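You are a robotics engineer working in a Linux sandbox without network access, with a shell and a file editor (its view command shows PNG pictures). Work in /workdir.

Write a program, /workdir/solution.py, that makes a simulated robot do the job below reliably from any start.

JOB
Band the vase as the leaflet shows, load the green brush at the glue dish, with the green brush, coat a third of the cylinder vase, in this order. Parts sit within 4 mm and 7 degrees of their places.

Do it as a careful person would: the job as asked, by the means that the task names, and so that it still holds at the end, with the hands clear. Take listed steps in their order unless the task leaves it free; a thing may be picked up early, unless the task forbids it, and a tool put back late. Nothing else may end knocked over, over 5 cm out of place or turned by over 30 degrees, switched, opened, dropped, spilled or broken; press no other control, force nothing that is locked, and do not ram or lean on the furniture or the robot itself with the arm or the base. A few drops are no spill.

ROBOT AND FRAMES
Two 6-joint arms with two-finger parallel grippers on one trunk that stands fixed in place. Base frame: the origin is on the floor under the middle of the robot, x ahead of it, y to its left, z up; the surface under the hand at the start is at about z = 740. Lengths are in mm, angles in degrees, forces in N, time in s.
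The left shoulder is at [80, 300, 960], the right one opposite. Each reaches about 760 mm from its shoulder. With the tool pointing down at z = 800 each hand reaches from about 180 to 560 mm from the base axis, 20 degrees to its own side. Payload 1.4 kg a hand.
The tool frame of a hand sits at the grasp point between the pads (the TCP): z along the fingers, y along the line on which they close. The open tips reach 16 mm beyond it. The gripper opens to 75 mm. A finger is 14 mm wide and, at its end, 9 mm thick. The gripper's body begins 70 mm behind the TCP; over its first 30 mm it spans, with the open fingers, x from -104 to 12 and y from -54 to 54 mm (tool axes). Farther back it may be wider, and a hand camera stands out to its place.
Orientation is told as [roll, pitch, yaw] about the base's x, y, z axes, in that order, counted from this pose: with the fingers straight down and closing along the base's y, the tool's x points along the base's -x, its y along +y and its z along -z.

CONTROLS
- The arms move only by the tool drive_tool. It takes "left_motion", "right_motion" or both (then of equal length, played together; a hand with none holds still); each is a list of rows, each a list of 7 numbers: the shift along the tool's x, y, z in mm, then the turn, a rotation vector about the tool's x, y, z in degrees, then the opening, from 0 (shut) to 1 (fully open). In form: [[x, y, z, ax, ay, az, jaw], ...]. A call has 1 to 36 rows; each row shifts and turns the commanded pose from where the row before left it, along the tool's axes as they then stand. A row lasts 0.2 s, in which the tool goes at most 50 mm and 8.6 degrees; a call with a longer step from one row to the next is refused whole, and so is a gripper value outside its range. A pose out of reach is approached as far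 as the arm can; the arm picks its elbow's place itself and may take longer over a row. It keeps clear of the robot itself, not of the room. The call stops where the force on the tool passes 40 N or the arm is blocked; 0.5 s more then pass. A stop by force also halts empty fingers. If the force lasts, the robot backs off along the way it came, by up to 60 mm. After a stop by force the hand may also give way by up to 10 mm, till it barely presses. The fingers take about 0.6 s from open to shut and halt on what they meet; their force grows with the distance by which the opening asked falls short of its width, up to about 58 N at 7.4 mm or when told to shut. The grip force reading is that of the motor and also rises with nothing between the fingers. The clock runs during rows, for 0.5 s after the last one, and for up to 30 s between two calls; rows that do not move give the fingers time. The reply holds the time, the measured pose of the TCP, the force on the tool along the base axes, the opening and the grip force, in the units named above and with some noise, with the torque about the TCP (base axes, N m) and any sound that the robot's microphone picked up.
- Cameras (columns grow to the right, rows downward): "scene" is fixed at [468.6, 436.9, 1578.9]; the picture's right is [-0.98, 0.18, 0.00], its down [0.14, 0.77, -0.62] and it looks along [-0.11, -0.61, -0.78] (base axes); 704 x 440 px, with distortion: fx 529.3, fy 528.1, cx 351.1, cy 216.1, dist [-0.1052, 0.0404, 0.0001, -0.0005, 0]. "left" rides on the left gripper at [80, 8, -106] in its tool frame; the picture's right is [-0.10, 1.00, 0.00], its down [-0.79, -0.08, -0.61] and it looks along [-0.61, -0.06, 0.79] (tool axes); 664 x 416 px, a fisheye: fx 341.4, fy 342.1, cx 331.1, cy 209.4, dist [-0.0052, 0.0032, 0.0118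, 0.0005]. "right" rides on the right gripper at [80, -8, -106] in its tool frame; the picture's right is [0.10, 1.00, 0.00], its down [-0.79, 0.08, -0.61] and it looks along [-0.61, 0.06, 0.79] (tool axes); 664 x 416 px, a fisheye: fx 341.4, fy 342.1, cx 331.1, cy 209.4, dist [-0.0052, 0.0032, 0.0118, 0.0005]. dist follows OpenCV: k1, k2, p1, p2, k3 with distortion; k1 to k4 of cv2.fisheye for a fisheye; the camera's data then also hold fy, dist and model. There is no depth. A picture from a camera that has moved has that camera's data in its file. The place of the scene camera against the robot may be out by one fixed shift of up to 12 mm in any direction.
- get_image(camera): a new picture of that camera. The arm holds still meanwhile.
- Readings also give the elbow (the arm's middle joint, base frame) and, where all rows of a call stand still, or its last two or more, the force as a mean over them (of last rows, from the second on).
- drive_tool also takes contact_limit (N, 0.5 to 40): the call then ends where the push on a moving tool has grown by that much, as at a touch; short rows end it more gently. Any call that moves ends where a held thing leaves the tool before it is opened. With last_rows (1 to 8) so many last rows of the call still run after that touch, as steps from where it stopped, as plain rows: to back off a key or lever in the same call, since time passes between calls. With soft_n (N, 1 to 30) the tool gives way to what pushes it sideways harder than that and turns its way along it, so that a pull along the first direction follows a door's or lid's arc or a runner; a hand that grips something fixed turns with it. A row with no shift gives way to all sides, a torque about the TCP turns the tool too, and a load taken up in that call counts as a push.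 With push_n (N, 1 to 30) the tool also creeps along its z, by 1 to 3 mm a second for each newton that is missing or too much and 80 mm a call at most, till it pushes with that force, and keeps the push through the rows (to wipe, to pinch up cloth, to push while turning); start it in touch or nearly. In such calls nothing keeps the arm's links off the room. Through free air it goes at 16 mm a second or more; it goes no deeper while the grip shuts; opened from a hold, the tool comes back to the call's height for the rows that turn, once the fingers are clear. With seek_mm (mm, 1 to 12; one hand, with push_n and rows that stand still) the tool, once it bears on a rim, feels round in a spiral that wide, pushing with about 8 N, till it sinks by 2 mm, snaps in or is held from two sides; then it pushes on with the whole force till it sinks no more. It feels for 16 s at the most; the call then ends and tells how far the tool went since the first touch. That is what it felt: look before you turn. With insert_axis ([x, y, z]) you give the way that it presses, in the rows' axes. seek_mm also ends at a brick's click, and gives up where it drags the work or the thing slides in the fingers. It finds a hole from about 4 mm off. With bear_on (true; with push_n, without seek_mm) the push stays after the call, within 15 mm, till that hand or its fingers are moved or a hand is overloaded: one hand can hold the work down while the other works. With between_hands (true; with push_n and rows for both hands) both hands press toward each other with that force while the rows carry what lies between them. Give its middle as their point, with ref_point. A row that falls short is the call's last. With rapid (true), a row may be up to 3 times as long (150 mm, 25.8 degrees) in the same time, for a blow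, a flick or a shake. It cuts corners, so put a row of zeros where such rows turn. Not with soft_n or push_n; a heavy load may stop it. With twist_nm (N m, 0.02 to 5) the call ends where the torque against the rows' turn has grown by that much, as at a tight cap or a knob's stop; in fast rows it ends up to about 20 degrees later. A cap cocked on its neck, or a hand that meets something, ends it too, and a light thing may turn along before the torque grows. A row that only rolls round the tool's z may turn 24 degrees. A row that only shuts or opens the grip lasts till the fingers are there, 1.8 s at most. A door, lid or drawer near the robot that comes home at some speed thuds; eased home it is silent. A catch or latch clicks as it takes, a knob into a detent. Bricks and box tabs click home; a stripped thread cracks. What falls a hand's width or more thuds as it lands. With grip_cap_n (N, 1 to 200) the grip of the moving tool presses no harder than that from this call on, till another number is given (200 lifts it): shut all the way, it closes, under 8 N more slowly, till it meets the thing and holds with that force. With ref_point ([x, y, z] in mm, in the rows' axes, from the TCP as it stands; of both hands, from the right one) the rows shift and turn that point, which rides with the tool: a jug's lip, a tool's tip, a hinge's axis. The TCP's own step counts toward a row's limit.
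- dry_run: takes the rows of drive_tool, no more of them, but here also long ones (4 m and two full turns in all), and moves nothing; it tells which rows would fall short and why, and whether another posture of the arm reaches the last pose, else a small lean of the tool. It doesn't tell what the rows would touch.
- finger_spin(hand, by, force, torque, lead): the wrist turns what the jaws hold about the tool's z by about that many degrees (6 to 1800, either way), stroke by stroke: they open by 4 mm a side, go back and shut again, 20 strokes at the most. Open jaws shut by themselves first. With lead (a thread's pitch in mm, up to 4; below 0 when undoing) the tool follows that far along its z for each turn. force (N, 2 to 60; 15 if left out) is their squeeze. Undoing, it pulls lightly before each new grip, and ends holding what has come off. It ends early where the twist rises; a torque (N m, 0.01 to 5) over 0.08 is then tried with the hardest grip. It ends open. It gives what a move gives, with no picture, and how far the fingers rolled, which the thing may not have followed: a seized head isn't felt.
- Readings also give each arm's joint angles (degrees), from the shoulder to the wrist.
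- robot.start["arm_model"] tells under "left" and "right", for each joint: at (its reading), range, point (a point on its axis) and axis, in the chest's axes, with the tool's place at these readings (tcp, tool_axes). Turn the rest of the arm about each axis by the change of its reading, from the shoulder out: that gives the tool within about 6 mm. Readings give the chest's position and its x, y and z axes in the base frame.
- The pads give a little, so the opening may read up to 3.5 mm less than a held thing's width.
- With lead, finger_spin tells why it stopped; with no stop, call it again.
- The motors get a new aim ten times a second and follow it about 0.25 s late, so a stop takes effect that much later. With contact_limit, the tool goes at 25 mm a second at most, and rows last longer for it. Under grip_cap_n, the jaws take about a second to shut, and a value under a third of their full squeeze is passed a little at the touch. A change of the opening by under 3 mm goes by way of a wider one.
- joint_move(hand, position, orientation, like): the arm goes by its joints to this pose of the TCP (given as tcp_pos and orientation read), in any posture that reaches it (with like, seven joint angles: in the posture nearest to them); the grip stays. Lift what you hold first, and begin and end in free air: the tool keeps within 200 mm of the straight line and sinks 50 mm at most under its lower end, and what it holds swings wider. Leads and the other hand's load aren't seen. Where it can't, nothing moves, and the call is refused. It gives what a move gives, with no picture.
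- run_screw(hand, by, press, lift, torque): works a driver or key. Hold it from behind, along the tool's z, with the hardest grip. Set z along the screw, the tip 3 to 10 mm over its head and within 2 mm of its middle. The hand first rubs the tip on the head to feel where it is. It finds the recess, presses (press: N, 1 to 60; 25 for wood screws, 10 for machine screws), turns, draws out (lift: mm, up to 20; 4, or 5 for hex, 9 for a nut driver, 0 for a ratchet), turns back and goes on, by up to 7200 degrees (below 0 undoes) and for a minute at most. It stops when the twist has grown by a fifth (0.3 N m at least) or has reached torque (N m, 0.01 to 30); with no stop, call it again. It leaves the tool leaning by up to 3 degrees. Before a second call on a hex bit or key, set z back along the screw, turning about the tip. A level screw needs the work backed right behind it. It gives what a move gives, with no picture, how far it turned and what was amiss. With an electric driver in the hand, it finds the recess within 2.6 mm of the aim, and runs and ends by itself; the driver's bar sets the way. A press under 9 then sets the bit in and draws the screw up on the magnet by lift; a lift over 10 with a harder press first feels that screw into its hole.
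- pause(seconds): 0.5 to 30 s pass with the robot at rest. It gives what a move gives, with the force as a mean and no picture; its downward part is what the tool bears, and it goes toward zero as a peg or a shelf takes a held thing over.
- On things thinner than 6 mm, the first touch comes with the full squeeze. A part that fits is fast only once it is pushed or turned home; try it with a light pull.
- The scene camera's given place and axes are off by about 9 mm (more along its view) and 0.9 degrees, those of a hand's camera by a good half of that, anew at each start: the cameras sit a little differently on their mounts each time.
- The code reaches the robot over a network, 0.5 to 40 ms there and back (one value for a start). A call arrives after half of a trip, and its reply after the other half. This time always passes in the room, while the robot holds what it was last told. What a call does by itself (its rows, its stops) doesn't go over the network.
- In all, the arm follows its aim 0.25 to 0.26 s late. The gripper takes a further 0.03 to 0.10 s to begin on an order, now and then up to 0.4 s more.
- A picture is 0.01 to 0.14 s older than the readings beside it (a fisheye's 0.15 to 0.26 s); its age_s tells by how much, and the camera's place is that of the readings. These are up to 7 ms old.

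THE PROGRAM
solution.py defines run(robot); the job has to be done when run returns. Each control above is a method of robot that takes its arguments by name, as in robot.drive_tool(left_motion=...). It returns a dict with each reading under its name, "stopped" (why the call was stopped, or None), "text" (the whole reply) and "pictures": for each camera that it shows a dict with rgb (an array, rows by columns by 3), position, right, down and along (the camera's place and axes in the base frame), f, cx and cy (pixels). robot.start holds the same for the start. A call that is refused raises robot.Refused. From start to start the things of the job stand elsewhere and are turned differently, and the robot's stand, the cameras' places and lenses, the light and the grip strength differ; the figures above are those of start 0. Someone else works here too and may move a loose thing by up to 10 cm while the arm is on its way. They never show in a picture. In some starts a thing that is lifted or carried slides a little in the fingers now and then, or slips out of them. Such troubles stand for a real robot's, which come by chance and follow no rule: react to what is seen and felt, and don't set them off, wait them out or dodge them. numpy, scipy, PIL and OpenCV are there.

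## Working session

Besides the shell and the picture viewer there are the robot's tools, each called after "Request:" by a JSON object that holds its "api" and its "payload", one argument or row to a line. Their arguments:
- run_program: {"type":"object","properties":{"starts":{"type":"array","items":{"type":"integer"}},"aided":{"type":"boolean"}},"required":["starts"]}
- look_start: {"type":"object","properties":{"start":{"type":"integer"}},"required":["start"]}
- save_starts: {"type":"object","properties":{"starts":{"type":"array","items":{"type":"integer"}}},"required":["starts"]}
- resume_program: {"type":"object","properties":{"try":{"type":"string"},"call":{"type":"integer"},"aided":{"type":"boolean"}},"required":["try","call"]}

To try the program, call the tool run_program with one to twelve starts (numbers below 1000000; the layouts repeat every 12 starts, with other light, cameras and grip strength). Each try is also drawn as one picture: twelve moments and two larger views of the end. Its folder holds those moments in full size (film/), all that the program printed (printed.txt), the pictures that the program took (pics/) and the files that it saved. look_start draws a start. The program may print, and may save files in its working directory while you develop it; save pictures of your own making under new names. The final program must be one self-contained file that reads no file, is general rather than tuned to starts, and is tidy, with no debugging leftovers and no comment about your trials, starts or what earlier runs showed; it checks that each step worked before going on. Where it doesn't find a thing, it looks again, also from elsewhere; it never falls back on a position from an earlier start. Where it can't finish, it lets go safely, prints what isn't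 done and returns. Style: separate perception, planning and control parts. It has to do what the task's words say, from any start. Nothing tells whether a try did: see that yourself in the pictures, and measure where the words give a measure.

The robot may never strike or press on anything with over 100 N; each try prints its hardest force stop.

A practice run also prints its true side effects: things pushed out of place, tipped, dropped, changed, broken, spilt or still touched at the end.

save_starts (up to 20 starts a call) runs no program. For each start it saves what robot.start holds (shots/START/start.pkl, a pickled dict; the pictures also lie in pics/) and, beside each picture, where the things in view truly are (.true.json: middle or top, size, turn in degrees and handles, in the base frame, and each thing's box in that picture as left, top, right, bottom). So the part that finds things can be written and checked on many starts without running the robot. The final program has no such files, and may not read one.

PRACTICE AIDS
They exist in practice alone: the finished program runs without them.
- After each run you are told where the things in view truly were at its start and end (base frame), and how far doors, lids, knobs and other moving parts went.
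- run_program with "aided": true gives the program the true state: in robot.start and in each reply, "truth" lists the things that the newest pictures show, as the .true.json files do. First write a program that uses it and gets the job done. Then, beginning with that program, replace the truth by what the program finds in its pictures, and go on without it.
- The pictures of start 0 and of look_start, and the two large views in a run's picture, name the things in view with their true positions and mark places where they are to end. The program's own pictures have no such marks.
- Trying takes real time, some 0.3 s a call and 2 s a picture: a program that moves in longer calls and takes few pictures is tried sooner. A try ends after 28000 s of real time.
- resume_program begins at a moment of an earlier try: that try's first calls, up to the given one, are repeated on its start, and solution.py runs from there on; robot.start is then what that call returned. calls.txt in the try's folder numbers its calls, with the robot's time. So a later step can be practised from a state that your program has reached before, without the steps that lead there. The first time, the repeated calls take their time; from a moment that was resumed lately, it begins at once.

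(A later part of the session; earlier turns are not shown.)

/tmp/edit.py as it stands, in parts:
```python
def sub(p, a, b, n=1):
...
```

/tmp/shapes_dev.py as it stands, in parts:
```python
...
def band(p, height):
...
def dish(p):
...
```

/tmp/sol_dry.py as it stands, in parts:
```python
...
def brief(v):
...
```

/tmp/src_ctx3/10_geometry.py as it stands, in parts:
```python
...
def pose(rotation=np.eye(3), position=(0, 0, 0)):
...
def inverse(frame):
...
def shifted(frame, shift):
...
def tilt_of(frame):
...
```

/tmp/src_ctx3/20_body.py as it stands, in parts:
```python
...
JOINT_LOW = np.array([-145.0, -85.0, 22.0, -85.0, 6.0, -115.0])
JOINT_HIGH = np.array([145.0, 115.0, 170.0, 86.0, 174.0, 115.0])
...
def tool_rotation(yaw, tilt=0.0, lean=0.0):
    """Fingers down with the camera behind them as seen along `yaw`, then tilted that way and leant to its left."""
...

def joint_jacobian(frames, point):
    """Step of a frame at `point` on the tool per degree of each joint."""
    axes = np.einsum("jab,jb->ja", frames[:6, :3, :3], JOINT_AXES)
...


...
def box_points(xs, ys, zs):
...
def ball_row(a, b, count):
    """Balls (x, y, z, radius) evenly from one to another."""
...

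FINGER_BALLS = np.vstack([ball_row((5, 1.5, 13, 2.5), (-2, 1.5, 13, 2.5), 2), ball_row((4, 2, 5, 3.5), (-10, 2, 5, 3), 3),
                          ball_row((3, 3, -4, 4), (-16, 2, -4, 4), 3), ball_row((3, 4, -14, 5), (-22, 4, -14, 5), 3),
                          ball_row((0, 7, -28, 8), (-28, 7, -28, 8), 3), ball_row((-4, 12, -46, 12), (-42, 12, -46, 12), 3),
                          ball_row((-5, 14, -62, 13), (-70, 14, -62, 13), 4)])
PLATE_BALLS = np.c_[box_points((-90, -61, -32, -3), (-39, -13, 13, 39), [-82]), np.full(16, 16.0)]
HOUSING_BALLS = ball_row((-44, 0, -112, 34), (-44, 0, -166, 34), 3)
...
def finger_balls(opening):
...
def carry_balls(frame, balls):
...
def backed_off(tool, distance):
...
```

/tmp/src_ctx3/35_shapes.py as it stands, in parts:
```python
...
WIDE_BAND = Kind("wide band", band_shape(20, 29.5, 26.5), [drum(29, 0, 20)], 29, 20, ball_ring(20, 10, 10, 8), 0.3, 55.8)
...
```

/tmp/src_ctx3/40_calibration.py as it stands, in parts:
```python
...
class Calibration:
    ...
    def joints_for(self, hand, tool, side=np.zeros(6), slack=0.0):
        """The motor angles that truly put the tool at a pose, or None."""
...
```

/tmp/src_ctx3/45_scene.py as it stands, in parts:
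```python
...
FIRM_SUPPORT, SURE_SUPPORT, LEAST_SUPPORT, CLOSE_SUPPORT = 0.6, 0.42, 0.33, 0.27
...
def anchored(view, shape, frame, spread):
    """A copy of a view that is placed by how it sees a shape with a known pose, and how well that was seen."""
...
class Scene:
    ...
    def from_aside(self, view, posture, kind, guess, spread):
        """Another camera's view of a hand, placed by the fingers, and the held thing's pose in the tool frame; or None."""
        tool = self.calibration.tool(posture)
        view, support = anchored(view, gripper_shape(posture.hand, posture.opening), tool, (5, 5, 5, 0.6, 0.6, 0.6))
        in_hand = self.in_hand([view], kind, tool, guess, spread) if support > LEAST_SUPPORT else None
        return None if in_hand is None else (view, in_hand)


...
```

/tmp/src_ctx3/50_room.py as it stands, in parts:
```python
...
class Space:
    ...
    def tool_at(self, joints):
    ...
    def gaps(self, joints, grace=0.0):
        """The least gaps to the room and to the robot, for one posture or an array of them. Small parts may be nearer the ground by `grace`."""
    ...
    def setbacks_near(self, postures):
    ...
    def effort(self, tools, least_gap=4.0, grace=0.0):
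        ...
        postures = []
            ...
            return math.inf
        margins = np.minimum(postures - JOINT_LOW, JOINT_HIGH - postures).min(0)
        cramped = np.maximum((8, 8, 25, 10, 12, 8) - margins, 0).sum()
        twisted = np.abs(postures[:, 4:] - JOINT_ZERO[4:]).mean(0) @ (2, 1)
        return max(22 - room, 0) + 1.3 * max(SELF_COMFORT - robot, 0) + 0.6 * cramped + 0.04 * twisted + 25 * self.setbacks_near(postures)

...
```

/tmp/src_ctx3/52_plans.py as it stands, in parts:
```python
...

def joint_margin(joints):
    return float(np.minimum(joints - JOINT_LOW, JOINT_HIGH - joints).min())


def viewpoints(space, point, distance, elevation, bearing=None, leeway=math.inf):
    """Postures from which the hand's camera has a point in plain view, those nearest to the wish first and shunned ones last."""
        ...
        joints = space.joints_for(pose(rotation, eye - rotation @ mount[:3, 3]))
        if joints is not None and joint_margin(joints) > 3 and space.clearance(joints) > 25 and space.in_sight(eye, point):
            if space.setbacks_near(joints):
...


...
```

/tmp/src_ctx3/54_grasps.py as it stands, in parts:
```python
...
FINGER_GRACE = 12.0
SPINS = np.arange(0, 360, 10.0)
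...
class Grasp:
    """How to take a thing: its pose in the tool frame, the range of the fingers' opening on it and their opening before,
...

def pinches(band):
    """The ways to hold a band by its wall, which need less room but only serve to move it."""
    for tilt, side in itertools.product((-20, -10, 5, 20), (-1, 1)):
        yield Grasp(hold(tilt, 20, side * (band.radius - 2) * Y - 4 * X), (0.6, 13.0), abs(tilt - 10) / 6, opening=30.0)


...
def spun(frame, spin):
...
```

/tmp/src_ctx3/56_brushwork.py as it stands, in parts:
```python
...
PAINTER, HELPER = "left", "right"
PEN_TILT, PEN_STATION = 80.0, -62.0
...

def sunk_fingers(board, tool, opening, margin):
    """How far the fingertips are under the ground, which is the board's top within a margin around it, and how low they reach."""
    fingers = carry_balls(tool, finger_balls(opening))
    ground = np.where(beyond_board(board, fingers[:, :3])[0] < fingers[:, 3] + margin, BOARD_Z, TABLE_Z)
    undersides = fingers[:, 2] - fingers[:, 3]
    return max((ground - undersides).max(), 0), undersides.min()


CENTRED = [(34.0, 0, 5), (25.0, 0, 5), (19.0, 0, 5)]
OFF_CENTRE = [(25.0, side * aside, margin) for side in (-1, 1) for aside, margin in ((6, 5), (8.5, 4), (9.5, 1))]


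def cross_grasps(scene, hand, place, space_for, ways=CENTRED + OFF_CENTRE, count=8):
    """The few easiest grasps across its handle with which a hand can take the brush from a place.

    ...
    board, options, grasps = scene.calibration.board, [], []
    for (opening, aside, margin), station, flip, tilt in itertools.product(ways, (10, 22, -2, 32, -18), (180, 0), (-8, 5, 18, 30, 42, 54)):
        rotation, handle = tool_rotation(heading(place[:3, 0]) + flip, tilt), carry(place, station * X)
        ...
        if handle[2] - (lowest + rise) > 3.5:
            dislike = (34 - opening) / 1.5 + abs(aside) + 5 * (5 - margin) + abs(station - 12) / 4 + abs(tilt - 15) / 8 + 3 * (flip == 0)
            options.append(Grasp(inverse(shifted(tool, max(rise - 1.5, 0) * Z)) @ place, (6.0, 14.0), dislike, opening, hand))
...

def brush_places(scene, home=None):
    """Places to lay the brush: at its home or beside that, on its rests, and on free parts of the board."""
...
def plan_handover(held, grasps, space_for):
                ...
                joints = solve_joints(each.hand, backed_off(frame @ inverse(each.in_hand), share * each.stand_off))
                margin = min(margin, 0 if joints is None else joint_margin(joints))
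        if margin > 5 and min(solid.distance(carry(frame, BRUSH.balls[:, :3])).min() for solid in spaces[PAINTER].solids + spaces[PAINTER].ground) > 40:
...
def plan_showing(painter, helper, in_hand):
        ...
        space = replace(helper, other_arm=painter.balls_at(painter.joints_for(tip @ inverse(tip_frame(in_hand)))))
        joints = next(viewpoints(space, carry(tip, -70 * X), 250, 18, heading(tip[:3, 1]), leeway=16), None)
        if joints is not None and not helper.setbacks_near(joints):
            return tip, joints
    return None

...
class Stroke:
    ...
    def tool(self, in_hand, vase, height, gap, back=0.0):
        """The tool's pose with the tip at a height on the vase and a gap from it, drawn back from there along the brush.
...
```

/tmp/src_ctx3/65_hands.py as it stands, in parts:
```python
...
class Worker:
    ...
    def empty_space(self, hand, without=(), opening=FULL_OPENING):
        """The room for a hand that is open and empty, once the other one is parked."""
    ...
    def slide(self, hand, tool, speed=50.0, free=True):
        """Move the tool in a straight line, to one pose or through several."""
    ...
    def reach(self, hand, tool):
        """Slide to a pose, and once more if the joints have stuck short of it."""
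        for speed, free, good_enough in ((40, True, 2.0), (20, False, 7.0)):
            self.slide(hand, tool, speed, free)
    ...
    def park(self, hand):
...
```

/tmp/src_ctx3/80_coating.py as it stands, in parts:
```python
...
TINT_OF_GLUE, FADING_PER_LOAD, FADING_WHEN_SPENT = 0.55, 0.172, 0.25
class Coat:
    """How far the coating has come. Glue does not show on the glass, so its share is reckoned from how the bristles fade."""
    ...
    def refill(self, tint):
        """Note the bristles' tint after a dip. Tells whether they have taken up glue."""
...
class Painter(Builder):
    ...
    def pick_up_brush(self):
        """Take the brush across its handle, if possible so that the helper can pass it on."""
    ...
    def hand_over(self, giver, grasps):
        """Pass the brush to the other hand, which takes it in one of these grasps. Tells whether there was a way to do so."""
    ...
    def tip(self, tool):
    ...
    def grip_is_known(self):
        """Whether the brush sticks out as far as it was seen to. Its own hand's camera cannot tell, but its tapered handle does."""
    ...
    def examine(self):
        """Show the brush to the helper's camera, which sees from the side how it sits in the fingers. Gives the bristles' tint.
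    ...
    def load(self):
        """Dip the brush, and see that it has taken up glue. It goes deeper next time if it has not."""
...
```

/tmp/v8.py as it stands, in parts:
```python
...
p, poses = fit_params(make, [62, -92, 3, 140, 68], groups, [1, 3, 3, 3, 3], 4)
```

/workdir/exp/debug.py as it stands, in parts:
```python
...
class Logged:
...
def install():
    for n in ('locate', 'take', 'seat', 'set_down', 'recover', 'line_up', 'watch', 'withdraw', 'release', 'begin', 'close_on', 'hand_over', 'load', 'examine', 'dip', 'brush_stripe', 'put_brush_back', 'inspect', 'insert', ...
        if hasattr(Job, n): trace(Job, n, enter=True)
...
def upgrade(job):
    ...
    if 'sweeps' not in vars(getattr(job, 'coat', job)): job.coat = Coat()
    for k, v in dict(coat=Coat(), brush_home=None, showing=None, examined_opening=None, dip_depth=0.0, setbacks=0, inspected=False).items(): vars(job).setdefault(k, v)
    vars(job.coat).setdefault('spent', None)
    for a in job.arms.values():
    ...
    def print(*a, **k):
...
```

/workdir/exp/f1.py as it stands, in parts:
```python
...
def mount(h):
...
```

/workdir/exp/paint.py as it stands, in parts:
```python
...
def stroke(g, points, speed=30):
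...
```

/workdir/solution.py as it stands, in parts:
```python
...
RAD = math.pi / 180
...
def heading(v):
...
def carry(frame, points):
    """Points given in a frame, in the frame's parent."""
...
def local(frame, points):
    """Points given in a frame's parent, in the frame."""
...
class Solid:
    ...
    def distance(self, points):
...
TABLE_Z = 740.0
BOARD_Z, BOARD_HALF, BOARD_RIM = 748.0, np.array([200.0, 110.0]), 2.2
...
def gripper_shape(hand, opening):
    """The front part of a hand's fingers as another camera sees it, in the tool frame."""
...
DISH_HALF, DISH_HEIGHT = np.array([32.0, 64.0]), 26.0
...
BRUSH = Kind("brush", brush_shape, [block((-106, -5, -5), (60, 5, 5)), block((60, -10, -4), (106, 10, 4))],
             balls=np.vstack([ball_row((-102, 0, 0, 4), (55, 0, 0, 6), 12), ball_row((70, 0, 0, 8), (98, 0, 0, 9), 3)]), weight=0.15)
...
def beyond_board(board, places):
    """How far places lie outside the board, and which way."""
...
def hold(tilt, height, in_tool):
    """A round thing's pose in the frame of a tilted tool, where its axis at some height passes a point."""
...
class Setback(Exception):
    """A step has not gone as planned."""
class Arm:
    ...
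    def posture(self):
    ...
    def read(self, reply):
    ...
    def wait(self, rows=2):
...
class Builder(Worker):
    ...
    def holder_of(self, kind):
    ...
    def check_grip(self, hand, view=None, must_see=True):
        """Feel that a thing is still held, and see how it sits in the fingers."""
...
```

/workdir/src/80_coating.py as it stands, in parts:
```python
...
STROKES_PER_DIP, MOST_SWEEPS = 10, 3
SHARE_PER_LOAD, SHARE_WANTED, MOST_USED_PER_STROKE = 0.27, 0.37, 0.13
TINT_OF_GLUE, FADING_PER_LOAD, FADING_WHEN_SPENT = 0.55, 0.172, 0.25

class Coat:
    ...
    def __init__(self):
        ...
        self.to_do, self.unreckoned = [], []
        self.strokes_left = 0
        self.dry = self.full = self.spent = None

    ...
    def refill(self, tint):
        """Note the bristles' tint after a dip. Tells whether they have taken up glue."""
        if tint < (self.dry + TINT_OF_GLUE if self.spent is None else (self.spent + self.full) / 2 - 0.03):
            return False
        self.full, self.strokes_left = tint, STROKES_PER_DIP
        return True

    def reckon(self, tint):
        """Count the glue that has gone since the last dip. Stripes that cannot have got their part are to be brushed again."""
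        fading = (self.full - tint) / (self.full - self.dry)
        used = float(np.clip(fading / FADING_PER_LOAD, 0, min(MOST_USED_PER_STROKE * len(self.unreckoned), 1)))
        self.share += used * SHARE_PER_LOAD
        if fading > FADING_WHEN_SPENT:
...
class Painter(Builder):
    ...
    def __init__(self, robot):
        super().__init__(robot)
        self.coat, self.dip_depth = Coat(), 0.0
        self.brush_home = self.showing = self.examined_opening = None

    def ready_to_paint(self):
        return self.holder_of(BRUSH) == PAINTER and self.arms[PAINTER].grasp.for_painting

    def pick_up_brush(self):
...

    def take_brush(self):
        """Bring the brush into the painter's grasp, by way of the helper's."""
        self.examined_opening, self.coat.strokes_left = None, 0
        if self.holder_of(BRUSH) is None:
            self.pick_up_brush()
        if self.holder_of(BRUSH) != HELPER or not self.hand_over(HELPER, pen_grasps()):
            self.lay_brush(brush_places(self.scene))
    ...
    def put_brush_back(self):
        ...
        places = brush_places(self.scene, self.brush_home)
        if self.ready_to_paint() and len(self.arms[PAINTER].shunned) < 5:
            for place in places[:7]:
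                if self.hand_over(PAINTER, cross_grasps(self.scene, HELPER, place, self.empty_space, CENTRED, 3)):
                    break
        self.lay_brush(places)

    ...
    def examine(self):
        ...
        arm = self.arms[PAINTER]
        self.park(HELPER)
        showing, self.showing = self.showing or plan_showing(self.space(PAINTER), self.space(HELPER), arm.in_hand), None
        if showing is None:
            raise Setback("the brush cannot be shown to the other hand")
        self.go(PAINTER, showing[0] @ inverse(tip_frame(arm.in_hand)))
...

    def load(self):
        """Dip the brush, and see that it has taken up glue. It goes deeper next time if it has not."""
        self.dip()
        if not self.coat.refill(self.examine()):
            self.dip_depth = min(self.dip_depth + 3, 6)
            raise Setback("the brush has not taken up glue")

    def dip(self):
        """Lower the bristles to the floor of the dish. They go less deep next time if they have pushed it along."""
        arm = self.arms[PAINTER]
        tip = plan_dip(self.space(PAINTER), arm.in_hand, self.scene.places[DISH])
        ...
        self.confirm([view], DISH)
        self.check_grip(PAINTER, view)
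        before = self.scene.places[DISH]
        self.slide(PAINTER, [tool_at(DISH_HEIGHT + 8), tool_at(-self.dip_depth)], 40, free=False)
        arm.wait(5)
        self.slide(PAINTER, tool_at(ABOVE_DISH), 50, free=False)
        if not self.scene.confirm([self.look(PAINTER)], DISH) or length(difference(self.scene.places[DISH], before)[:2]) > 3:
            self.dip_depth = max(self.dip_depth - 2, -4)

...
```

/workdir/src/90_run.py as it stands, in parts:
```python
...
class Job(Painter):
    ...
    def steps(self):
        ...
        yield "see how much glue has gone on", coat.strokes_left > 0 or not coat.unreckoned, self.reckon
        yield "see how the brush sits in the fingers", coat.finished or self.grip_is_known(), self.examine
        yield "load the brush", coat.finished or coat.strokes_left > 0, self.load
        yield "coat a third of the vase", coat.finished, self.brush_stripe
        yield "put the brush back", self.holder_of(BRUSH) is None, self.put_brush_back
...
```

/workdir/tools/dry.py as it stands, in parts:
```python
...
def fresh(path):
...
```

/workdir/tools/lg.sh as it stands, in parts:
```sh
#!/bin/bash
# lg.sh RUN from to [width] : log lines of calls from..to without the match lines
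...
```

```bash
cd /workdir && cat > /tmp/e1.py <<'E'
exec(open('/workdir/tools/edit.py').read())
sub('20_body.py', '''FINGER_BALLS = np.vstack([ball_row((5, 1.5, 13, 2.5), (-2, 1.5, 13, 2.5), 2), ball_row((4, 2, 5, 3.5), (-10, 2, 5, 3), 3),
                          ball_row((3, 3, -4, 4), (-16, 2, -4, 4), 3), ball_row((3, 4, -14, 5), (-22, 4, -14, 5), 3),
                          ball_row((0, 7, -28, 8), (-28, 7, -28, 8), 3), ball_row((-4, 12, -46, 12), (-42, 12, -46, 12), 3),
                          ball_row((-5, 14, -62, 13), (-70, 14, -62, 13), 4)])
''', '''FINGER_CORNERS = np.vstack([box_points((-7, 7.5), (0, 9), [15.5]), box_points([-28], (0, 9), [6])])
FINGER_BALLS = np.vstack([ball_row((3, 4.5, 11, 4.5), (-3, 4.5, 11, 4.5), 2), ball_row((3, 4.5, 2, 4.5), (-24, 4.5, 2, 4.5), 4),
                          ball_row((3, 5, -12, 5), (-24, 5, -12, 5), 3), ball_row((0, 7, -28, 8), (-28, 7, -28, 8), 3),
                          ball_row((-4, 12, -46, 12), (-42, 12, -46, 12), 3), ball_row((-5, 14, -62, 13), (-70, 14, -62, 13), 4)])
''')
sub('20_body.py', '''def joint_jacobian(''', '''def joint_margins(joints):
    return np.minimum(joints - JOINT_LOW, JOINT_HIGH - joints)


def joint_jacobian(''')
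sub('50_room.py', '''        margins = np.minimum(postures - JOINT_LOW, JOINT_HIGH - postures).min(0)
        cramped = np.maximum((8, 8, 25, 10, 12, 8) - margins, 0).sum()
''', '''        cramped = np.maximum((8, 8, 25, 10, 12, 8) - joint_margins(postures).min(0), 0).sum()
''')
sub('52_plans.py', '''def joint_margin(joints):
    return float(np.minimum(joints - JOINT_LOW, JOINT_HIGH - joints).min())


''', '')
sub('52_plans.py', '''joint_margin(joints) > 3 and space''', '''np.all(joint_margins(joints) > (3, 3, 18, 3, 3, 3)) and space''')
sub('56_brushwork.py', 'joint_margin(joints))', 'joint_margins(joints).min())')
sub('56_brushwork.py', '''    fingers = carry_balls(tool, finger_balls(opening))
    ground = np.where(beyond_board(board, fingers[:, :3])[0] < fingers[:, 3] + margin, BOARD_Z, TABLE_Z)
    undersides = fingers[:, 2] - fingers[:, 3]
    return max((ground - undersides).max(), 0), undersides.min()


CENTRED = [(34.0, 0, 5), (25.0, 0, 5), (19.0, 0, 5)]
OFF_CENTRE = [(25.0, side * aside, margin) for side in (-1, 1) for aside, margin in ((6, 5), (8.5, 4), (9.5, 1))]
''', '''    finger = FINGER_CORNERS + opening / 2 * Y
    corners = carry(tool, np.vstack([finger, finger * (1, -1, 1)]))
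    ground = np.where(beyond_board(board, corners)[0] < margin, BOARD_Z, TABLE_Z)
    return max((ground - corners[:, 2]).max(), 0), corners[:, 2].min()


CENTRED = [(34.0, 0, 4), (25.0, 0, 4), (19.0, 0, 4)]
OFF_CENTRE = [(25.0, side * aside, margin) for side in (-1, 1) for aside, margin in ((6, 4), (8.5, 3), (9.5, 1))]
''')
sub('56_brushwork.py', '(10, 22, -2, 32, -18)', '(10, 22, -2, 32, -18, -35)')
sub('56_brushwork.py', '5 * (5 - margin)', '6 * (4 - margin)')
sub('65_hands.py', '((40, True, 2.0), (20, False, 7.0))', '((40, True, 3.2), (20, False, 9.0))')
sub('45_scene.py', '''        tool = self.calibration.tool(posture)
        view, support = anchored(view, gripper_shape(posture.hand, posture.opening), tool, (5, 5, 5, 0.6, 0.6, 0.6))
        in_hand = self.in_hand([view], kind, tool, guess, spread) if support > LEAST_SUPPORT else None
        return None if in_hand is None else (view, in_hand)
''', '''        tool, deeper = self.calibration.tool(posture), copy.copy(view)
        deeper.open_to = view.open_to + 40
        placed, support = anchored(deeper, gripper_shape(posture.hand, posture.opening), tool, (5, 5, 5, 0.6, 0.6, 0.6))
        placed.open_to = view.open_to
        in_hand = self.in_hand([placed], kind, tool, guess, spread) if support > LEAST_SUPPORT else None
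        return None if in_hand is None else (placed, in_hand)
''')
sub('56_brushwork.py', '''        joints = next(viewpoints(space, carry(tip, -70 * X), 250, 18, heading(tip[:3, 1]), leeway=16), None)
        if joints is not None and not helper.setbacks_near(joints):
            return tip, joints
''', '''        for joints in viewpoints(space, carry(tip, -70 * X), 250, 18, heading(tip[:3, 1]), leeway=16):
            eye = (helper.tool_at(joints) @ helper.calibration.mount[HELPER])[:3, 3]
            sights = np.linspace(eye, carry(tip, np.outer(range(0, -221, -20), X)), 20)
            if min(solid.distance(sights).min() for solid in helper.solids) > 10 and not helper.setbacks_near(joints):
                return tip, joints
''')
sub('56_brushwork.py', '''def sunk_fingers(''', '''def sits_as_pen(in_hand, opening):
    """Whether the handle still lies between the pads about as it was taken. One that has wandered far soon falls."""
    along, across, middle = in_hand[:3, 0], in_hand[:3, 1], in_hand[:3, 3]
    at_pads = middle + (8 - middle[2]) / along[2] * along
    pivot = heading((along[2], -along[0])) - (90 - PEN_TILT)
    return opening > 5.7 and -12 < at_pads[0] < 5 and -8 < pivot < 10 and abs(across[1]) < math.sin(50 * RAD)


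def sunk_fingers(''')
f='80_coating.py'
sub(f, '''SHARE_PER_LOAD, SHARE_WANTED, MOST_USED_PER_STROKE = 0.27, 0.37, 0.13
''', '''MOST_REGRIPS = 4
SHARE_PER_LOAD, SHARE_WANTED = 0.27, 0.37
LEAST_USED_PER_STROKE, MOST_USED_PER_STROKE = 0.045, 0.13
''')
sub(f, '''        self.strokes_left = 0
        self.dry''', '''        self.strokes_left, self.dipped = 0, False
        self.dry''')
sub(f, '''        if tint < (self.dry + TINT_OF_GLUE if self.spent is None else (self.spent + self.full) / 2 - 0.03):
            return False
''', '''        self.dipped = False
        if tint < (self.dry + TINT_OF_GLUE if None in (self.spent, self.full) else (self.spent + self.full) / 2 - 0.03):
            return False
''')
sub(f, '''    def reckon(self, tint):
        """Count the glue that has gone since the last dip. Stripes that cannot have got their part are to be brushed again."""
        fading = (self.full - tint) / (self.full - self.dry)
        used = float(np.clip(fading / FADING_PER_LOAD, 0, min(MOST_USED_PER_STROKE * len(self.unreckoned), 1)))
''', '''    def forget_tints(self):
        """The next tint cannot be compared with the earlier ones, so the strokes since the last dip count as little as they may."""
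        self.share += LEAST_USED_PER_STROKE * len(self.unreckoned) * SHARE_PER_LOAD * (self.sweeps == 1)
        self.full, self.spent, self.unreckoned, self.strokes_left = None, None, [], 0

    def reckon(self, tint):
        """Count the glue that has gone since the last dip. Stripes that cannot have got their part are to be brushed again."""
        if self.full is None:
            return
        fading = (self.full - tint) / (self.full - self.dry)
        used = float(np.clip(fading / FADING_PER_LOAD, 0, min(MOST_USED_PER_STROKE * len(self.unreckoned), 1)))
''')
sub(f, '''        self.coat, self.dip_depth = Coat(), 0.0
''', '''        self.coat, self.dip_height, self.regrips = Coat(), 3.0, 0
''')
sub(f, '''    def ready_to_paint(self):
        return self.holder_of(BRUSH) == PAINTER and self.arms[PAINTER].grasp.for_painting
''', '''    def has_pen_grip(self):
        return self.holder_of(BRUSH) == PAINTER and self.arms[PAINTER].grasp.for_painting

    def ready_to_paint(self):
        arm = self.arms[PAINTER]
        return self.has_pen_grip() and (sits_as_pen(arm.in_hand, arm.opening) or self.regrips >= MOST_REGRIPS)
''')
sub(f, '''    def take_brush(self):
        """Bring the brush into the painter's grasp, by way of the helper's."""
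        self.examined_opening, self.coat.strokes_left = None, 0
        if self.holder_of(BRUSH) is None:
            self.pick_up_brush()
''', '''    def pass_to_helper(self, places):
        """Give the brush to the helper, if it can take it so that it could lay it on one of the first of some places."""
        for place in places[:7]:
            if self.hand_over(PAINTER, cross_grasps(self.scene, HELPER, place, self.empty_space, CENTRED, 3)):
                return

    def take_brush(self):
        """Bring the brush into the painter's grasp, by way of the helper's."""
        self.examined_opening, self.coat.strokes_left = None, 0
        if self.has_pen_grip():
            self.regrips += 1
            self.pass_to_helper(brush_places(self.scene))
        elif self.holder_of(BRUSH) is None:
            self.coat.forget_tints()
            self.pick_up_brush()
''')
sub(f, '''        if self.ready_to_paint() and len(self.arms[PAINTER].shunned) < 5:
            for place in places[:7]:
                if self.hand_over(PAINTER, cross_grasps(self.scene, HELPER, place, self.empty_space, CENTRED, 3)):
                    break
''', '''        if self.has_pen_grip() and len(self.arms[PAINTER].shunned) < 5:
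            self.pass_to_helper(places)
''')
sub(f, '''        self.park(HELPER)
        showing, self.showing = self.showing or''', '''        self.park(HELPER)
        if self.showing is None:
            self.coat.forget_tints()
        showing, self.showing = self.showing or''')
sub(f, '''    def load(self):
        """Dip the brush, and see that it has taken up glue. It goes deeper next time if it has not."""
        self.dip()
        if not self.coat.refill(self.examine()):
            self.dip_depth = min(self.dip_depth + 3, 6)
            raise Setback("the brush has not taken up glue")

    def dip(self):
        """Lower the bristles to the floor of the dish. They go less deep next time if they have pushed it along."""
''', '''    def check_load(self):
        """See that the brush has taken up glue. It goes deeper next time if it has not."""
        if not self.coat.refill(self.examine()):
            self.dip_height = max(self.dip_height - 3, -6)
            raise Setback("the brush has not taken up glue")

    def dip(self):
        """Lower the bristles nearly to the floor of the dish. They go less deep next time if they have pushed it along."""
''')
sub(f, '''        self.slide(PAINTER, [tool_at(DISH_HEIGHT + 8), tool_at(-self.dip_depth)], 40, free=False)
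        arm.wait(5)
''', '''        for height in (DISH_HEIGHT + 6, 17):
            self.slide(PAINTER, tool_at(height), 40)
        self.slide(PAINTER, tool_at(self.dip_height), 40, free=False)
        arm.wait(5)
        self.coat.dipped = True
''')
sub(f, 'self.dip_depth = max(self.dip_depth - 2, -4)', 'self.dip_height = min(self.dip_height + 2, 5)')
sub(f, '''            self.check_grip(PAINTER, view)
            coat.unreckoned''', '''            self.check_grip(PAINTER, view)
        if stroke.effort < math.inf and self.ready_to_paint():
            coat.unreckoned''')
sub('90_run.py', '''        yield "see how the brush sits in the fingers", coat.finished or self.grip_is_known(), self.examine
        yield "load the brush", coat.finished or coat.strokes_left > 0, self.load
''', '''        yield "see that the brush has taken up glue", coat.finished or not coat.dipped, self.check_load
        yield "see how the brush sits in the fingers", coat.finished or self.grip_is_known(), self.examine
        yield "load the brush", coat.finished or coat.strokes_left > 0, self.dip
''')
sub('/workdir/exp/debug.py', "dip_depth=0.0,", "dip_height=3.0, regrips=0,")
sub('/workdir/exp/debug.py', "vars(job.coat).setdefault('spent', None)", "vars(job.coat).setdefault('spent', None); vars(job.coat).setdefault('dipped', False)")
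sub('/workdir/exp/debug.py', "'load', 'examine'", "'check_load', 'pass_to_helper', 'examine'")
E
python /tmp/e1.py && grep -n "joint_margin(" src/* ; cat > /tmp/pin.py <<'E'
exec(open('/workdir/solution.py').read())
for tilt in (-30,-20,-10,5,20,30):
  for h in (20,23):
    H=hold(tilt,h,25*Y-10*X)
    pts=np.vstack([np.linspace(a,b,20) for a,b in [((-7,0,15.5),(7.5,0,15.5)),((-28,0,6),(-28,0,-20)),((7.5,0,15.5),(7.5,0,-20))]])
    inner=np.vstack([pts+18*Y,pts+27*Y]); p=local(H,inner); m=p[:,2]<20
    print(tilt,h,'lowest',p[:,2].min().round(1),'max r',np.hypot(p[m,0],p[m,1]).max().round(1), 'tip z', local(H,np.array([(-7,0,15.5),(7.5,0,15.5),(-28,0,6)]))[:,2].round(1))
E
tools/mk.sh "MOST_SETBACKS=12"; cd /tmp; python /tmp/pin.py
```

```text
-30 20 lowest 5.8 max r 24.0 tip z [ 8.1 15.3  5.8]
-30 23 lowest 8.8 max r 24.0 tip z [11.1 18.3  8.8]
-20 20 lowest 6.5 max r 22.8 tip z [ 6.5 11.4  8.2]
-20 23 lowest 9.5 max r 22.8 tip z [ 9.5 14.4 11.2]
-10 20 lowest 5.3 max r 21.1 tip z [ 5.3  7.8 11. ]
-10 23 lowest 8.3 max r 21.1 tip z [ 8.3 10.8 14. ]
5 20 lowest 3.0 max r 19.7 tip z [ 4.3  3.  15.6]
5 23 lowest 6.0 max r 19.7 tip z [ 7.3  6.  18.6]
20 20 lowest -0.6 max r 19.5 tip z [ 4.4 -0.6 20.5]
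20 23 lowest 2.4 max r 18.3 tip z [ 7.4  2.4 23.5]
30 20 lowest -2.2 max r 20.8 tip z [ 5.1 -2.2 23.8]
30 23 lowest 0.8 max r 19.0 tip z [ 8.1  0.8 26.8]
```

```bash
cd /workdir && cat > /tmp/e2.py <<'E'
exec(open('/workdir/tools/edit.py').read())
sub('54_grasps.py', '''        yield Grasp(hold(tilt, 20, side * (band.radius - 2) * Y - 4 * X), (0.6, 13.0), abs(tilt - 10) / 6, opening=30.0)
''', '''        in_hand = hold(tilt, max(22, 21 + tilt / 5), side * (band.radius - 4) * Y - 10 * X)
        yield Grasp(in_hand, (0.6, 13.0), abs(tilt - 10) / 6, opening=36.0)
''') if 'def pinches' in open('/workdir/src/54_grasps.py').read() else print('?')
E
python /tmp/e2.py; grep -n "def pinches" -A5 src/5*.py; tools/mk.sh "MOST_SETBACKS=12"; tools/lg.sh 036_start72 0 60 200 | grep -v "^ *[0-9]* *[0-9.]* *\(go\|slide\|look\|measure\|nudge\|lower\)" | cut -c1-330 | tail -40; ls runs/036_start72 | head -30
```

```text
src/54_grasps.py:46:def pinches(band):
src/54_grasps.py-47-    """The ways to hold a band by its wall, which need less room but only serve to move it."""
src/54_grasps.py-48-    for tilt, side in itertools.product((-20, -10, 5, 20), (-1, 1)):
src/54_grasps.py-49-        in_hand = hold(tilt, max(22, 21 + tilt / 5), side * (band.radius - 4) * Y - 10 * X)
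src/54_grasps.py-50-        yield Grasp(in_hand, (0.6, 13.0), abs(tilt - 10) / 6, opening=36.0)
src/54_grasps.py-51-
  26   81.2    confirm (V10) vase None = True <538.8,-88.6,749.0 t0.2 y-0>
  28   83.5    confirm (V11) vase None = True <538.2,-88.8,749.7 t0.3 y-0>
  31   89.5    grip Arm 0 = None 49.20
  33   91.4   in_hand (V12) vase <540.7,-87.7,876.1 t25.3 y-160> <37.5,0.0,81.4 t25.1 y-158> (2.50 1.00 2.50 1.50 4.00 1.50) = <37.6,0.2,80.2 t25.3 y-158>
  33   91.4   slip_between = [1.15 0.19]
  35   96.0  in_hand (V13) vase <414.3,-252.2,947.4 t25.6 y-171> <37.6,0.2,80.2 t25.3 y-158> (2.50 1.00 2.50 1.50 4.00 1.50) = <37.4,0.1,79.8 t25.3 y-158>
  35   96.0  slip_between = [0.4 0.1]
  35   96.0  > watch left [ 412.93 -249.57  813.  ] (<412.5,-250.2,887.2 t25.5 y-170> <378.7,-256.6,959.4 t25.5 y-170>)
  37  101.1  watch = V14
  37  101.1  confirm (V14) pedestal None = True <413.4,-250.5,749.0 t0.7 y0>
  37  101.1  > insert right
  37  101.1   > line_up right [0. 0. 0.]
  50  118.7   line_up = ([ 417.16 -247.77  826.54] 11.33)
  51  123.0  insert = 11.26
  52  124.4  > release right
  53  125.5   grip Arm 75.00 = None 75.00
  53  125.5  > withdraw right 85
  57  130.5  check_seat (V23 V24) vase = True <412.9,-250.2,798.9 t0.7 y0>
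  57  130.5 > put_away
  57  130.5 > seat wide band
  59  138.6  plan_grasp = None cpu2.0
  59  138.6  > move wide band
  59  138.6   plan_grasp = Grasp(right tilt25 [ 4.03  0.   17.22] off60 open75) cpu5.6
  59  138.6   plan_grasp = None cpu3.9
  59  138.6   plan_grasp = Grasp(right tilt25 [ 5.3   0.   19.94] off60 open75) cpu4.8
  59  138.6   plan_grasp = None cpu3.4
  59  138.6   plan_grasp = Grasp(right tilt35 [ 6.9   0.   15.56] off60 open75) cpu6.0
  59  138.6   plan_grasp = None cpu3.9
  59  138.6   plan_grasp = Grasp(right tilt25 [ 5.3   0.   19.94] off60 open75) cpu4.7
  59  138.6   plan_grasp = None cpu3.7
  59  138.6   plan_grasp = Grasp(right tilt25 [ 5.3   0.   19.94] off60 open75) cpu5.1
  59  138.6   plan_grasp = None cpu3.9
  59  138.6   plan_grasp = Grasp(right tilt25 [ 5.3   0.   19.94] off60 open75) cpu5.9
  59  138.6   plan_grasp = None cpu3.8
  59  138.6   plan_grasp = Grasp(right tilt25 [ 5.3   0.   19.94] off60 open75) cpu5.8
  59  138.6   plan_grasp = None cpu3.2
  59  138.6   plan_grasp = Grasp(right tilt25 [ 5.3   0.   19.94] off60 open75) cpu4.2
  59  138.6   plan_grasp = None cpu2.8
  59  138.6 PRINT Setback in 'seat the wide band': no hand can move the wide band to a better place.
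  59  138.6 > recover
calls.txt
film
film.png
log.txt
moves.jsonl
pics
printed.txt
shots.pkl
solution.py
state_23.pkl
state_3.pkl
state_57.pkl
state_61.pkl
state_63.pkl
state_65.pkl
state_67.pkl
state_69.pkl
state_71.pkl
state_73.pkl
state_75.pkl
```

View /workdir/runs/036_start72/film.png

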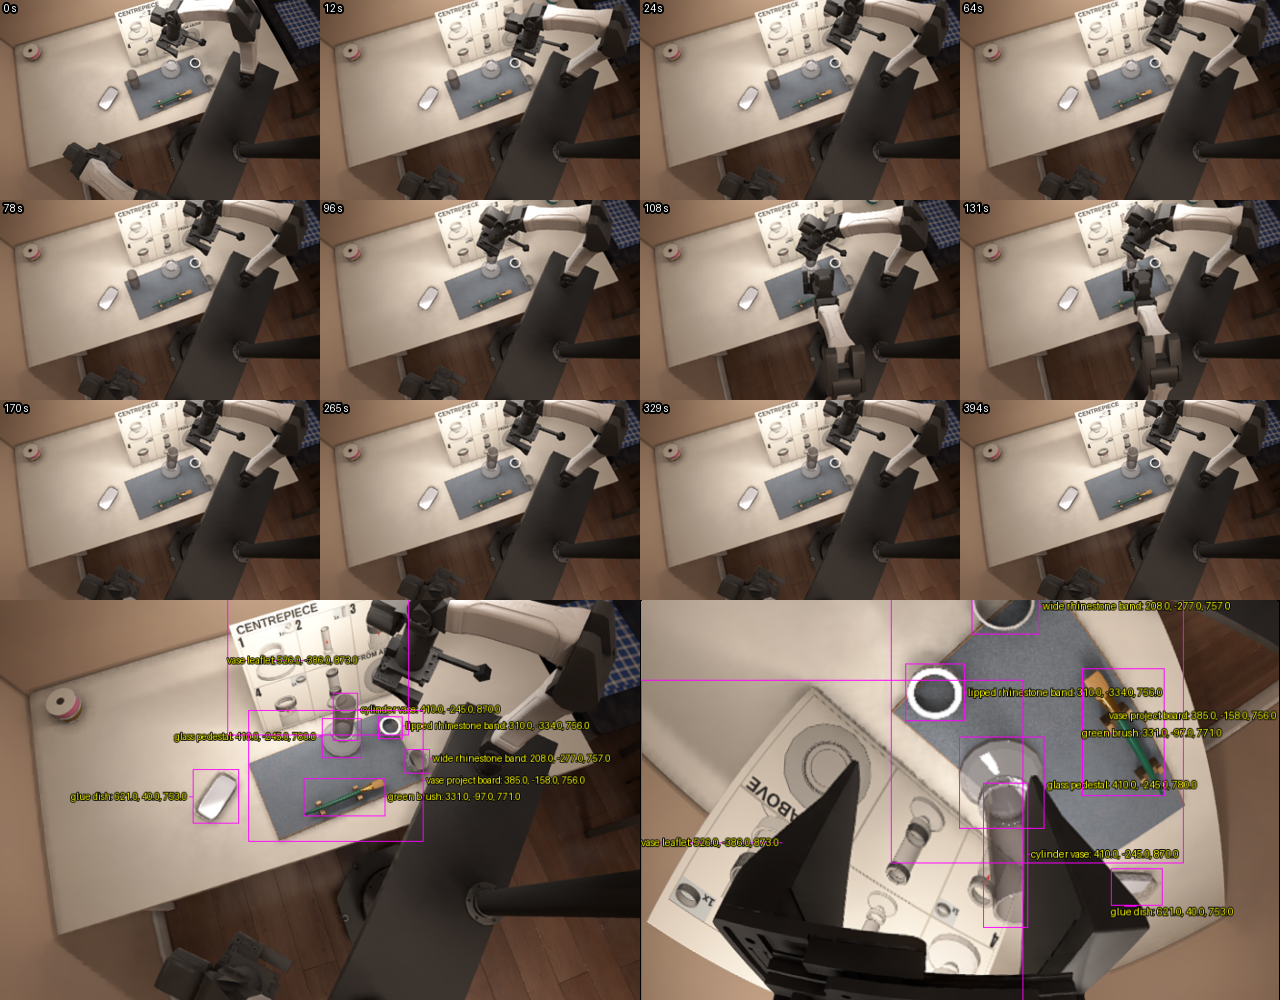

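```bash
cd /workdir && cat > /tmp/t72.py <<'E'
import sys; sys.argv=sys.argv[:1]
exec(open('/workdir/tools/dry.py').read())
job=fresh('/workdir/runs/036_start72/state_57.pkl'); sc=job.scene
for k,p in sc.places.items(): print(k.name, brief(p), p[:3,2].round(2))
print('board', brief(job.calibration.board))
place=sc.places[WIDE_BAND]
for op,name,gs in ((36,'pinch',[Grasp(hold(t, max(22,21+t/5), s*25*Y-10*X),(0,1),0,36) for t in (-45,-35,-28,-20,-10,5,20) for s in (-1,1)]),(75,'clasp',[Grasp(hold(t,19,-4*X),(0,1),0,75) for t in (-35,-25,-15,-5,5,15,25)]),(66,'clasp',[Grasp(hold(t,19,-4*X),(0,1),0,66) for t in (-35,-25,-15,-5,5,15,25)])):
    sp=job.empty_space('right',[WIDE_BAND],op)
    for g in gs:
        res=[]
        for spin in SPINS:
            tool=spun(place,spin)@inverse(g.in_hand)
            js=[sp.joints_for(t) for t in (tool,backed_off(tool,60),shifted(tool,35*Z))]
            if any(j is None for j in js): continue
            room,robot=sp.gaps(np.array(js),FINGER_GRACE)
            res.append((min(room.min()-4,robot.min()-12),spin,room.round(),robot.round(),js[0].round(),js[1].round()))
        res.sort(key=lambda r:-r[0])
        print(name,op,round(180-tilt_of(g.in_hand)),g.in_hand[:3,3].round(),len(res),res[:1])
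E
OMP_NUM_THREADS=1 python /tmp/t72.py
```

```text
leaflet <460.8,-328.5,740.0 t0.0 y-133> [0. 0. 1.]
brush <334.2,-100.9,773.6 t2.3 y-130> [ 0.03 -0.02  1.  ]
lipped band <312.5,-338.3,748.4 t0.3 y0> [ 0.01 -0.    1.  ]
pedestal <413.4,-250.5,749.0 t0.7 y0> [-0.01  0.01  1.  ]
wide band <212.6,-278.1,747.7 t18.4 y-1> [-0.23 -0.21  0.95]
glue dish <628.3,36.5,738.7 t0.9 y-3> [-0.01  0.01  1.  ]
vase <412.9,-250.2,798.9 t0.7 y0> [-0.01  0.01  1.  ]
board <388.3,-162.0,748.0 t0.0 y-130>
pinch 36 45 [-26. -25.  16.] 28 [(np.float64(-1.684548043349679), np.float64(340.0), array([ 2., 23., 32.]), array([12., 65., 38.]), array([ -6.,  39., 127.,  50.,  68.,  -2.]), array([-10.,  35., 117.,  64.,  70.,  -5.]))]
pinch 36 45 [-26.  25.  16.] 28 [(np.float64(7.859592365781403), np.float64(50.0), array([12., 33., 26.]), array([26., 51., 35.]), array([ 21.,  30., 135.,  39., 103., -28.]), array([ 24.,  23., 127.,  54., 102., -25.]))]
pinch 36 35 [-23. -25.  18.] 25 [(np.float64(-5.047329513847526), np.float64(290.0), array([13., 47., 46.]), array([ 7., 15., 14.]), array([-31.,  36., 140.,  33.,  52.,  22.]), array([-39.,  30., 133.,  51.,  56.,  13.]))]
pinch 36 35 [-23.  25.  18.] 25 [(np.float64(1.8654968007289767), np.float64(60.0), array([22., 62., 51.]), array([14., 24., 19.]), array([ 23.,  19., 146.,  27., 103., -36.]), array([ 27.,   9., 139.,  45., 102., -32.]))]
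pinch 36 28 [-20. -25.  19.] 23 [(np.float64(-9.580020045116132), np.float64(290.0), array([23., 61., 55.]), array([ 2.,  8., 10.]), array([-30.,  28., 146.,  26.,  54.,  28.]), array([-38.,  20., 139.,  46.,  58.,  18.]))]
pinch 36 28 [-20.  25.  19.] 23 [(np.float64(-6.178473907379011), np.float64(70.0), array([24., 74., 50.]), array([10.,  6.,  8.]), array([ 25.,  11., 154.,  18., 103., -45.]), array([ 29.,  -2., 148.,  39., 102., -41.]))]
pinch 36 20 [-18. -25.  21.] 22 [(np.float64(-15.613818779811286), np.float64(290.0), array([23., 68., 57.]), array([-4., -1.,  5.]), array([-27.,  20., 153.,  18.,  58.,  35.]), array([-36.,   9., 146.,  40.,  60.,  25.]))]
pinch 36 20 [-18.  25.  21.] 21 [(np.float64(-11.667768440911427), np.float64(70.0), array([25., 73., 50.]), array([6., 0., 4.]), array([ 20.,   5., 159.,  13.,  97., -51.]), array([ 23., -12., 153.,  35.,  97., -48.]))]
pinch 36 10 [-14. -25.  22.] 17 [(np.float64(-25.153097350591118), np.float64(290.0), array([21., 77., 56.]), array([-13., -11.,  -1.]), array([-23.,  10., 160.,  10.,  64.,  44.]), array([-31.,  -5., 155.,  35.,  65.,  35.]))]
pinch 36 10 [-14.  25.  22.] 18 [(np.float64(-18.664651650163798), np.float64(70.0), array([23., 71., 48.]), array([ 3., -7., -1.]), array([ 12.,  -2., 164.,   8.,  88., -59.]), array([ 12., -22., 159.,  33.,  88., -60.]))]
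pinch 36 5 [ -8. -25.  22.] 6 [(np.float64(-25.738671303682167), np.float64(280.0), array([19., 78., 54.]), array([ -4., -14.,  -6.]), array([-13.,  -4., 169.,   3.,  78.,  66.]), array([-18., -27., 164.,  32.,  77.,  61.]))]
pinch 36 5 [-8. 25. 22.] 5 [(np.float64(-30.25262113904614), np.float64(70.0), array([20., 67., 46.]), array([  2., -18.,  -8.]), array([ -3.,  -7., 170.,   4.,  71., -74.]), array([-12., -29., 164.,  34.,  69., -83.]))]
pinch 36 20 [ -1. -25.  23.] 2 [(np.float64(-28.522580572018853), np.float64(260.0), array([19., 78., 54.]), array([-14.,  -9., -17.]), array([  1.,  -9., 169.,  11.,  96.,  99.]), array([  4., -29., 162.,  39.,  96., 103.]))]
pinch 36 20 [-1. 25. 23.] 1 [(np.float64(-44.37857491354657), np.float64(70.0), array([21., 64., 48.]), array([ -4., -32., -13.]), array([-22.,  -3., 170.,   6.,  52., -93.]), array([ -37.,  -16.,  162.,   39.,   51., -113.]))]
clasp 75 35 [-15.   0.  16.] 25 [(np.float64(-17.914047954581932), np.float64(60.0), array([13., 68., 48.]), array([-5., -2., -6.]), array([ 29.,  20., 147.,  26., 102., -30.]), array([ 33.,  10., 141.,  44., 101., -26.]))]
clasp 75 25 [-12.   0.  17.] 23 [(np.float64(-27.622050740440045), np.float64(60.0), array([17., 70., 49.]), array([-16., -13., -12.]), array([ 26.,  11., 155.,  18.,  97., -35.]), array([ 28.,  -3., 149.,  38.,  97., -33.]))]
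clasp 75 15 [-9.  0. 18.] 20 [(np.float64(-36.67418189241448), np.float64(60.0), array([18., 71., 48.]), array([-25., -24., -13.]), array([ 20.,   2., 163.,  11.,  91., -42.]), array([ 21., -16., 157.,  35.,  91., -41.]))]
clasp 75 5 [-6.  0. 19.] 16 [(np.float64(-38.7614399329398), np.float64(10.0), array([14., 72., 49.]), array([-23., -27., -25.]), array([ -3.,   1., 163.,   8.,  77., -15.]), array([ -7., -17., 158.,  33.,  76., -19.]))]
clasp 75 5 [-2.  0. 19.] 0 []
clasp 75 15 [ 1.  0. 18.] 0 []
clasp 75 25 [ 4.  0. 17.] 0 []
clasp 66 35 [-15.   0.  16.] 25 [(np.float64(-16.93605771480817), np.float64(60.0), array([14., 69., 49.]), array([-5.,  1., -3.]), array([ 29.,  20., 147.,  26., 102., -30.]), array([ 33.,  10., 141.,  44., 101., -26.]))]
clasp 66 25 [-12.   0.  17.] 23 [(np.float64(-27.622050740440045), np.float64(60.0), array([17., 71., 49.]), array([-16., -10.,  -9.]), array([ 26.,  11., 155.,  18.,  97., -35.]), array([ 28.,  -3., 149.,  38.,  97., -33.]))]
clasp 66 15 [-9.  0. 18.] 20 [(np.float64(-36.67418189241448), np.float64(60.0), array([18., 73., 48.]), array([-25., -20., -13.]), array([ 20.,   2., 163.,  11.,  91., -42.]), array([ 21., -16., 157.,  35.,  91., -41.]))]
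clasp 66 5 [-6.  0. 19.] 16 [(np.float64(-38.7614399329398), np.float64(10.0), array([15., 73., 50.]), array([-23., -27., -25.]), array([ -3.,   1., 163.,   8.,  77., -15.]), array([ -7., -17., 158.,  33.,  76., -19.]))]
clasp 66 5 [-2.  0. 19.] 0 []
clasp 66 15 [ 1.  0. 18.] 0 []
clasp 66 25 [ 4.  0. 17.] 0 []
```

```bash
cd /workdir && cat > /tmp/t72.py <<'E'
import sys; sys.argv=sys.argv[:1]
exec(open('/workdir/tools/dry.py').read())
job=fresh('/workdir/runs/036_start72/state_57.pkl'); sc=job.scene
place=sc.places[WIDE_BAND]
sp=job.empty_space('right',[WIDE_BAND],36)
for t,l,s in itertools.product((-28,-20,-10,5),(-20,-10,10,20),(-1,1)):
        H=pose(position=-10*X)@inverse(pose(tool_rotation(0,t,l),(0,-s*-25*-1*-1,22)))
        res=[]
        for spin in SPINS:
            tool=spun(place,spin)@inverse(H)
            js=[sp.joints_for(t) for t in (tool,backed_off(tool,60),shifted(tool,35*Z))]
            if any(j is None for j in js): continue
            room,robot=sp.gaps(np.array(js),FINGER_GRACE)
            res.append((round(min(room.min()-4,robot.min()-12),1),spin,room.round(),robot.round(),js[0].round(),tool[:3,2].round(2),tool[:3,1].round(2)))
        res.sort(key=lambda r:-r[0])
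        if res and res[0][0]>-6: print(t,l,s,H[:3,3].round(),len(res),*res[0])
E
OMP_NUM_THREADS=1 python /tmp/t72.py; grep -h "wide band:" runs/033_start60/log.txt | head -1 | cut -c1-600;  tools/lg.sh 033_start60 40 90 200 | grep -A14 "> move"
```

```text
-28 -20 1 [-20. -17.  27.] 25 15.5 300.0 [22. 61. 57.] [28. 59. 41.] [-14.  30. 135.  41.  70.  30.] [-0.32  0.39 -0.86] [0.77 0.64 0.01]
-28 -10 1 [-20. -21.  23.] 24 7.6 290.0 [21. 57. 56.] [20. 30. 23.] [-24.  29. 141.  33.  61.  31.] [-0.12  0.56 -0.82] [0.9  0.42 0.15]
-28 10 -1 [-20.  21.  23.] 24 9.6 60.0 [22. 23. 22.] [22. 39. 27.] [ 14.  17. 145.  29.  93. -46.] [-0.16 -0.11 -0.98] [-0.84  0.53  0.08]
-28 20 -1 [-20.  17.  27.] 26 16.6 80.0 [21. 34. 33.] [30. 45. 30.] [ 20.  20. 142.  33.  94. -57.] [-0.2  -0.18 -0.96] [-0.95  0.27  0.15]
-20 -20 1 [-18. -16.  28.] 24 17.7 290.0 [27. 60. 62.] [30. 46. 32.] [-16.  25. 140.  35.  71.  41.] [-0.22  0.38 -0.9 ] [ 0.88  0.47 -0.02]
-20 -10 1 [-18. -21.  25.] 22 2.2 280.0 [26. 60. 58.] [17. 15. 14.] [-26.  23. 148.  25.  62.  43.] [-0.02  0.5  -0.87] [0.96 0.24 0.12]
-20 10 -1 [-18.  21.  25.] 22 4.7 70.0 [21. 53. 45.] [17. 24. 17.] [ 15.  10. 152.  23.  90. -56.] [-0.05 -0.05 -1.  ] [-0.93  0.37  0.03]
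-20 20 -1 [-18.  16.  28.] 24 15.2 80.0 [19. 31. 30.] [27. 42. 27.] [ 15.  15. 146.  30.  89. -64.] [-0.17 -0.05 -0.98] [-0.96  0.22  0.15]
-10 -20 1 [-14. -16.  29.] 23 12.9 280.0 [25. 62. 57.] [25. 36. 25.] [-16.  19. 146.  29.  74.  55.] [-0.14  0.3  -0.94] [ 0.96  0.27 -0.06]
-10 -10 1 [-14. -21.  26.] 20 -1.4 280.0 [24. 68. 59.] [12. 11. 11.] [-21.  13. 154.  19.  69.  53.] [ 0.03  0.35 -0.94] [0.97 0.21 0.11]
-10 10 -1 [-14.  21.  26.] 20 -0.5 70.0 [19. 63. 47.] [12. 15. 11.] [  7.   4. 156.  19.  82. -65.] [ 0.01  0.11 -0.99] [-0.94  0.34  0.03]
-10 20 -1 [-14.  16.  29.] 22 12.5 80.0 [18. 41. 36.] [25. 37. 25.] [  8.  11. 149.  28.  81. -74.] [-0.14  0.11 -0.98] [-0.97  0.16  0.15]
5 -20 1 [ -8. -16.  29.] 17 11.2 270.0 [21. 66. 53.] [23. 32. 23.] [-11.  11. 151.  26.  82.  76.] [-0.11  0.13 -0.99] [ 0.99  0.02 -0.11]
5 -10 1 [ -8. -21.  26.] 15 -5.5 270.0 [23. 74. 55.] [9. 6. 9.] [-13.   3. 160.  15.  80.  75.] [ 0.06  0.13 -0.99] [1.   0.   0.06]
5 20 -1 [-8. 16. 29.] 16 9.4 80.0 [15. 51. 47.] [22. 29. 21.] [ -3.   9. 151.  28.  69. -91.] [-0.1   0.34 -0.93] [-0.99  0.08  0.13]
  14   25.6  find (V1 V2 V3 V4 V5) (leaflet pedestal vase wide band lipped band brush glue dish) = None {leaflet:<462.8,-325.0,740.0 t0.0 y-133> brush:<335.1,-100.0,772.8 t2.2 y-130> glue dish:<625.9,39.6,740.0 t0.3 y-2> lipped band:<314.9,-337.6,748.2 t0.5 y-0> pedestal:<414.3,-247.5,748.8 t0.5 y0> vase:<538.7,-86.3,749.7 t0.3 y0> wide band:<213.0,-278.2,748.1 t14.4 y-1>} cpu40.6
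  41   99.7  > move wide band
  41   99.7   plan_grasp = Grasp(right tilt25 [ 4.03  0.   17.22] off60 open75) cpu5.0
  41   99.7   plan_grasp = Grasp(right tilt20 [-10.84  27.    18.79] off60 open30) cpu5.2
  41   99.7   > take wide band Grasp(right tilt20 [-10.84  27.    18.79] off60 open30)
  41   99.7    > close_on wide band Grasp(right tilt20 [-10.84  27.    18.79] off60 open30)
  42  113.7     grip Arm 30.00 = None 30.50
  43  116.9     go right <232.5,-292.9,828.5 t6.1 y-121> = None err [-1.16 -0.64  1.08  0.04  0.25 -0.08] q [ 18.  -1. 145.  40.  94. -44.]
  44  116.9     look right V17
  44  116.9     confirm (V17) wide band None = True <213.6,-277.5,748.0 t15.9 y-1>
  45  119.0     slide right <230.6,-295.4,802.1 t5.7 y-121> 60 = None err [-0.15 -0.63  0.55  0.02 -0.   -0.08] q [ 17.   3. 149.  30.  94. -44.]
  46  119.0     look right V18
  46  119.0     confirm (V18) wide band None = True <213.9,-277.6,748.3 t16.4 y-1>
  47  121.5     slide right <230.9,-298.6,770.0 t6.4 y-121> 40.00 = None err [-2.37 -0.96  0.14 -0.13  0.25  0.28] q [ 17.  10. 153.  18.  95. -44.]
  48  122.8     slide right <230.9,-298.6,770.0 t6.4 y-121> 20.00 = None err [ 2.45  0.79  0.22  0.1  -0.53  0.12] q [ 17.  10. 153.  17.  95. -44.]
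  49  124.0     grip Arm 0 = None 7.70
```

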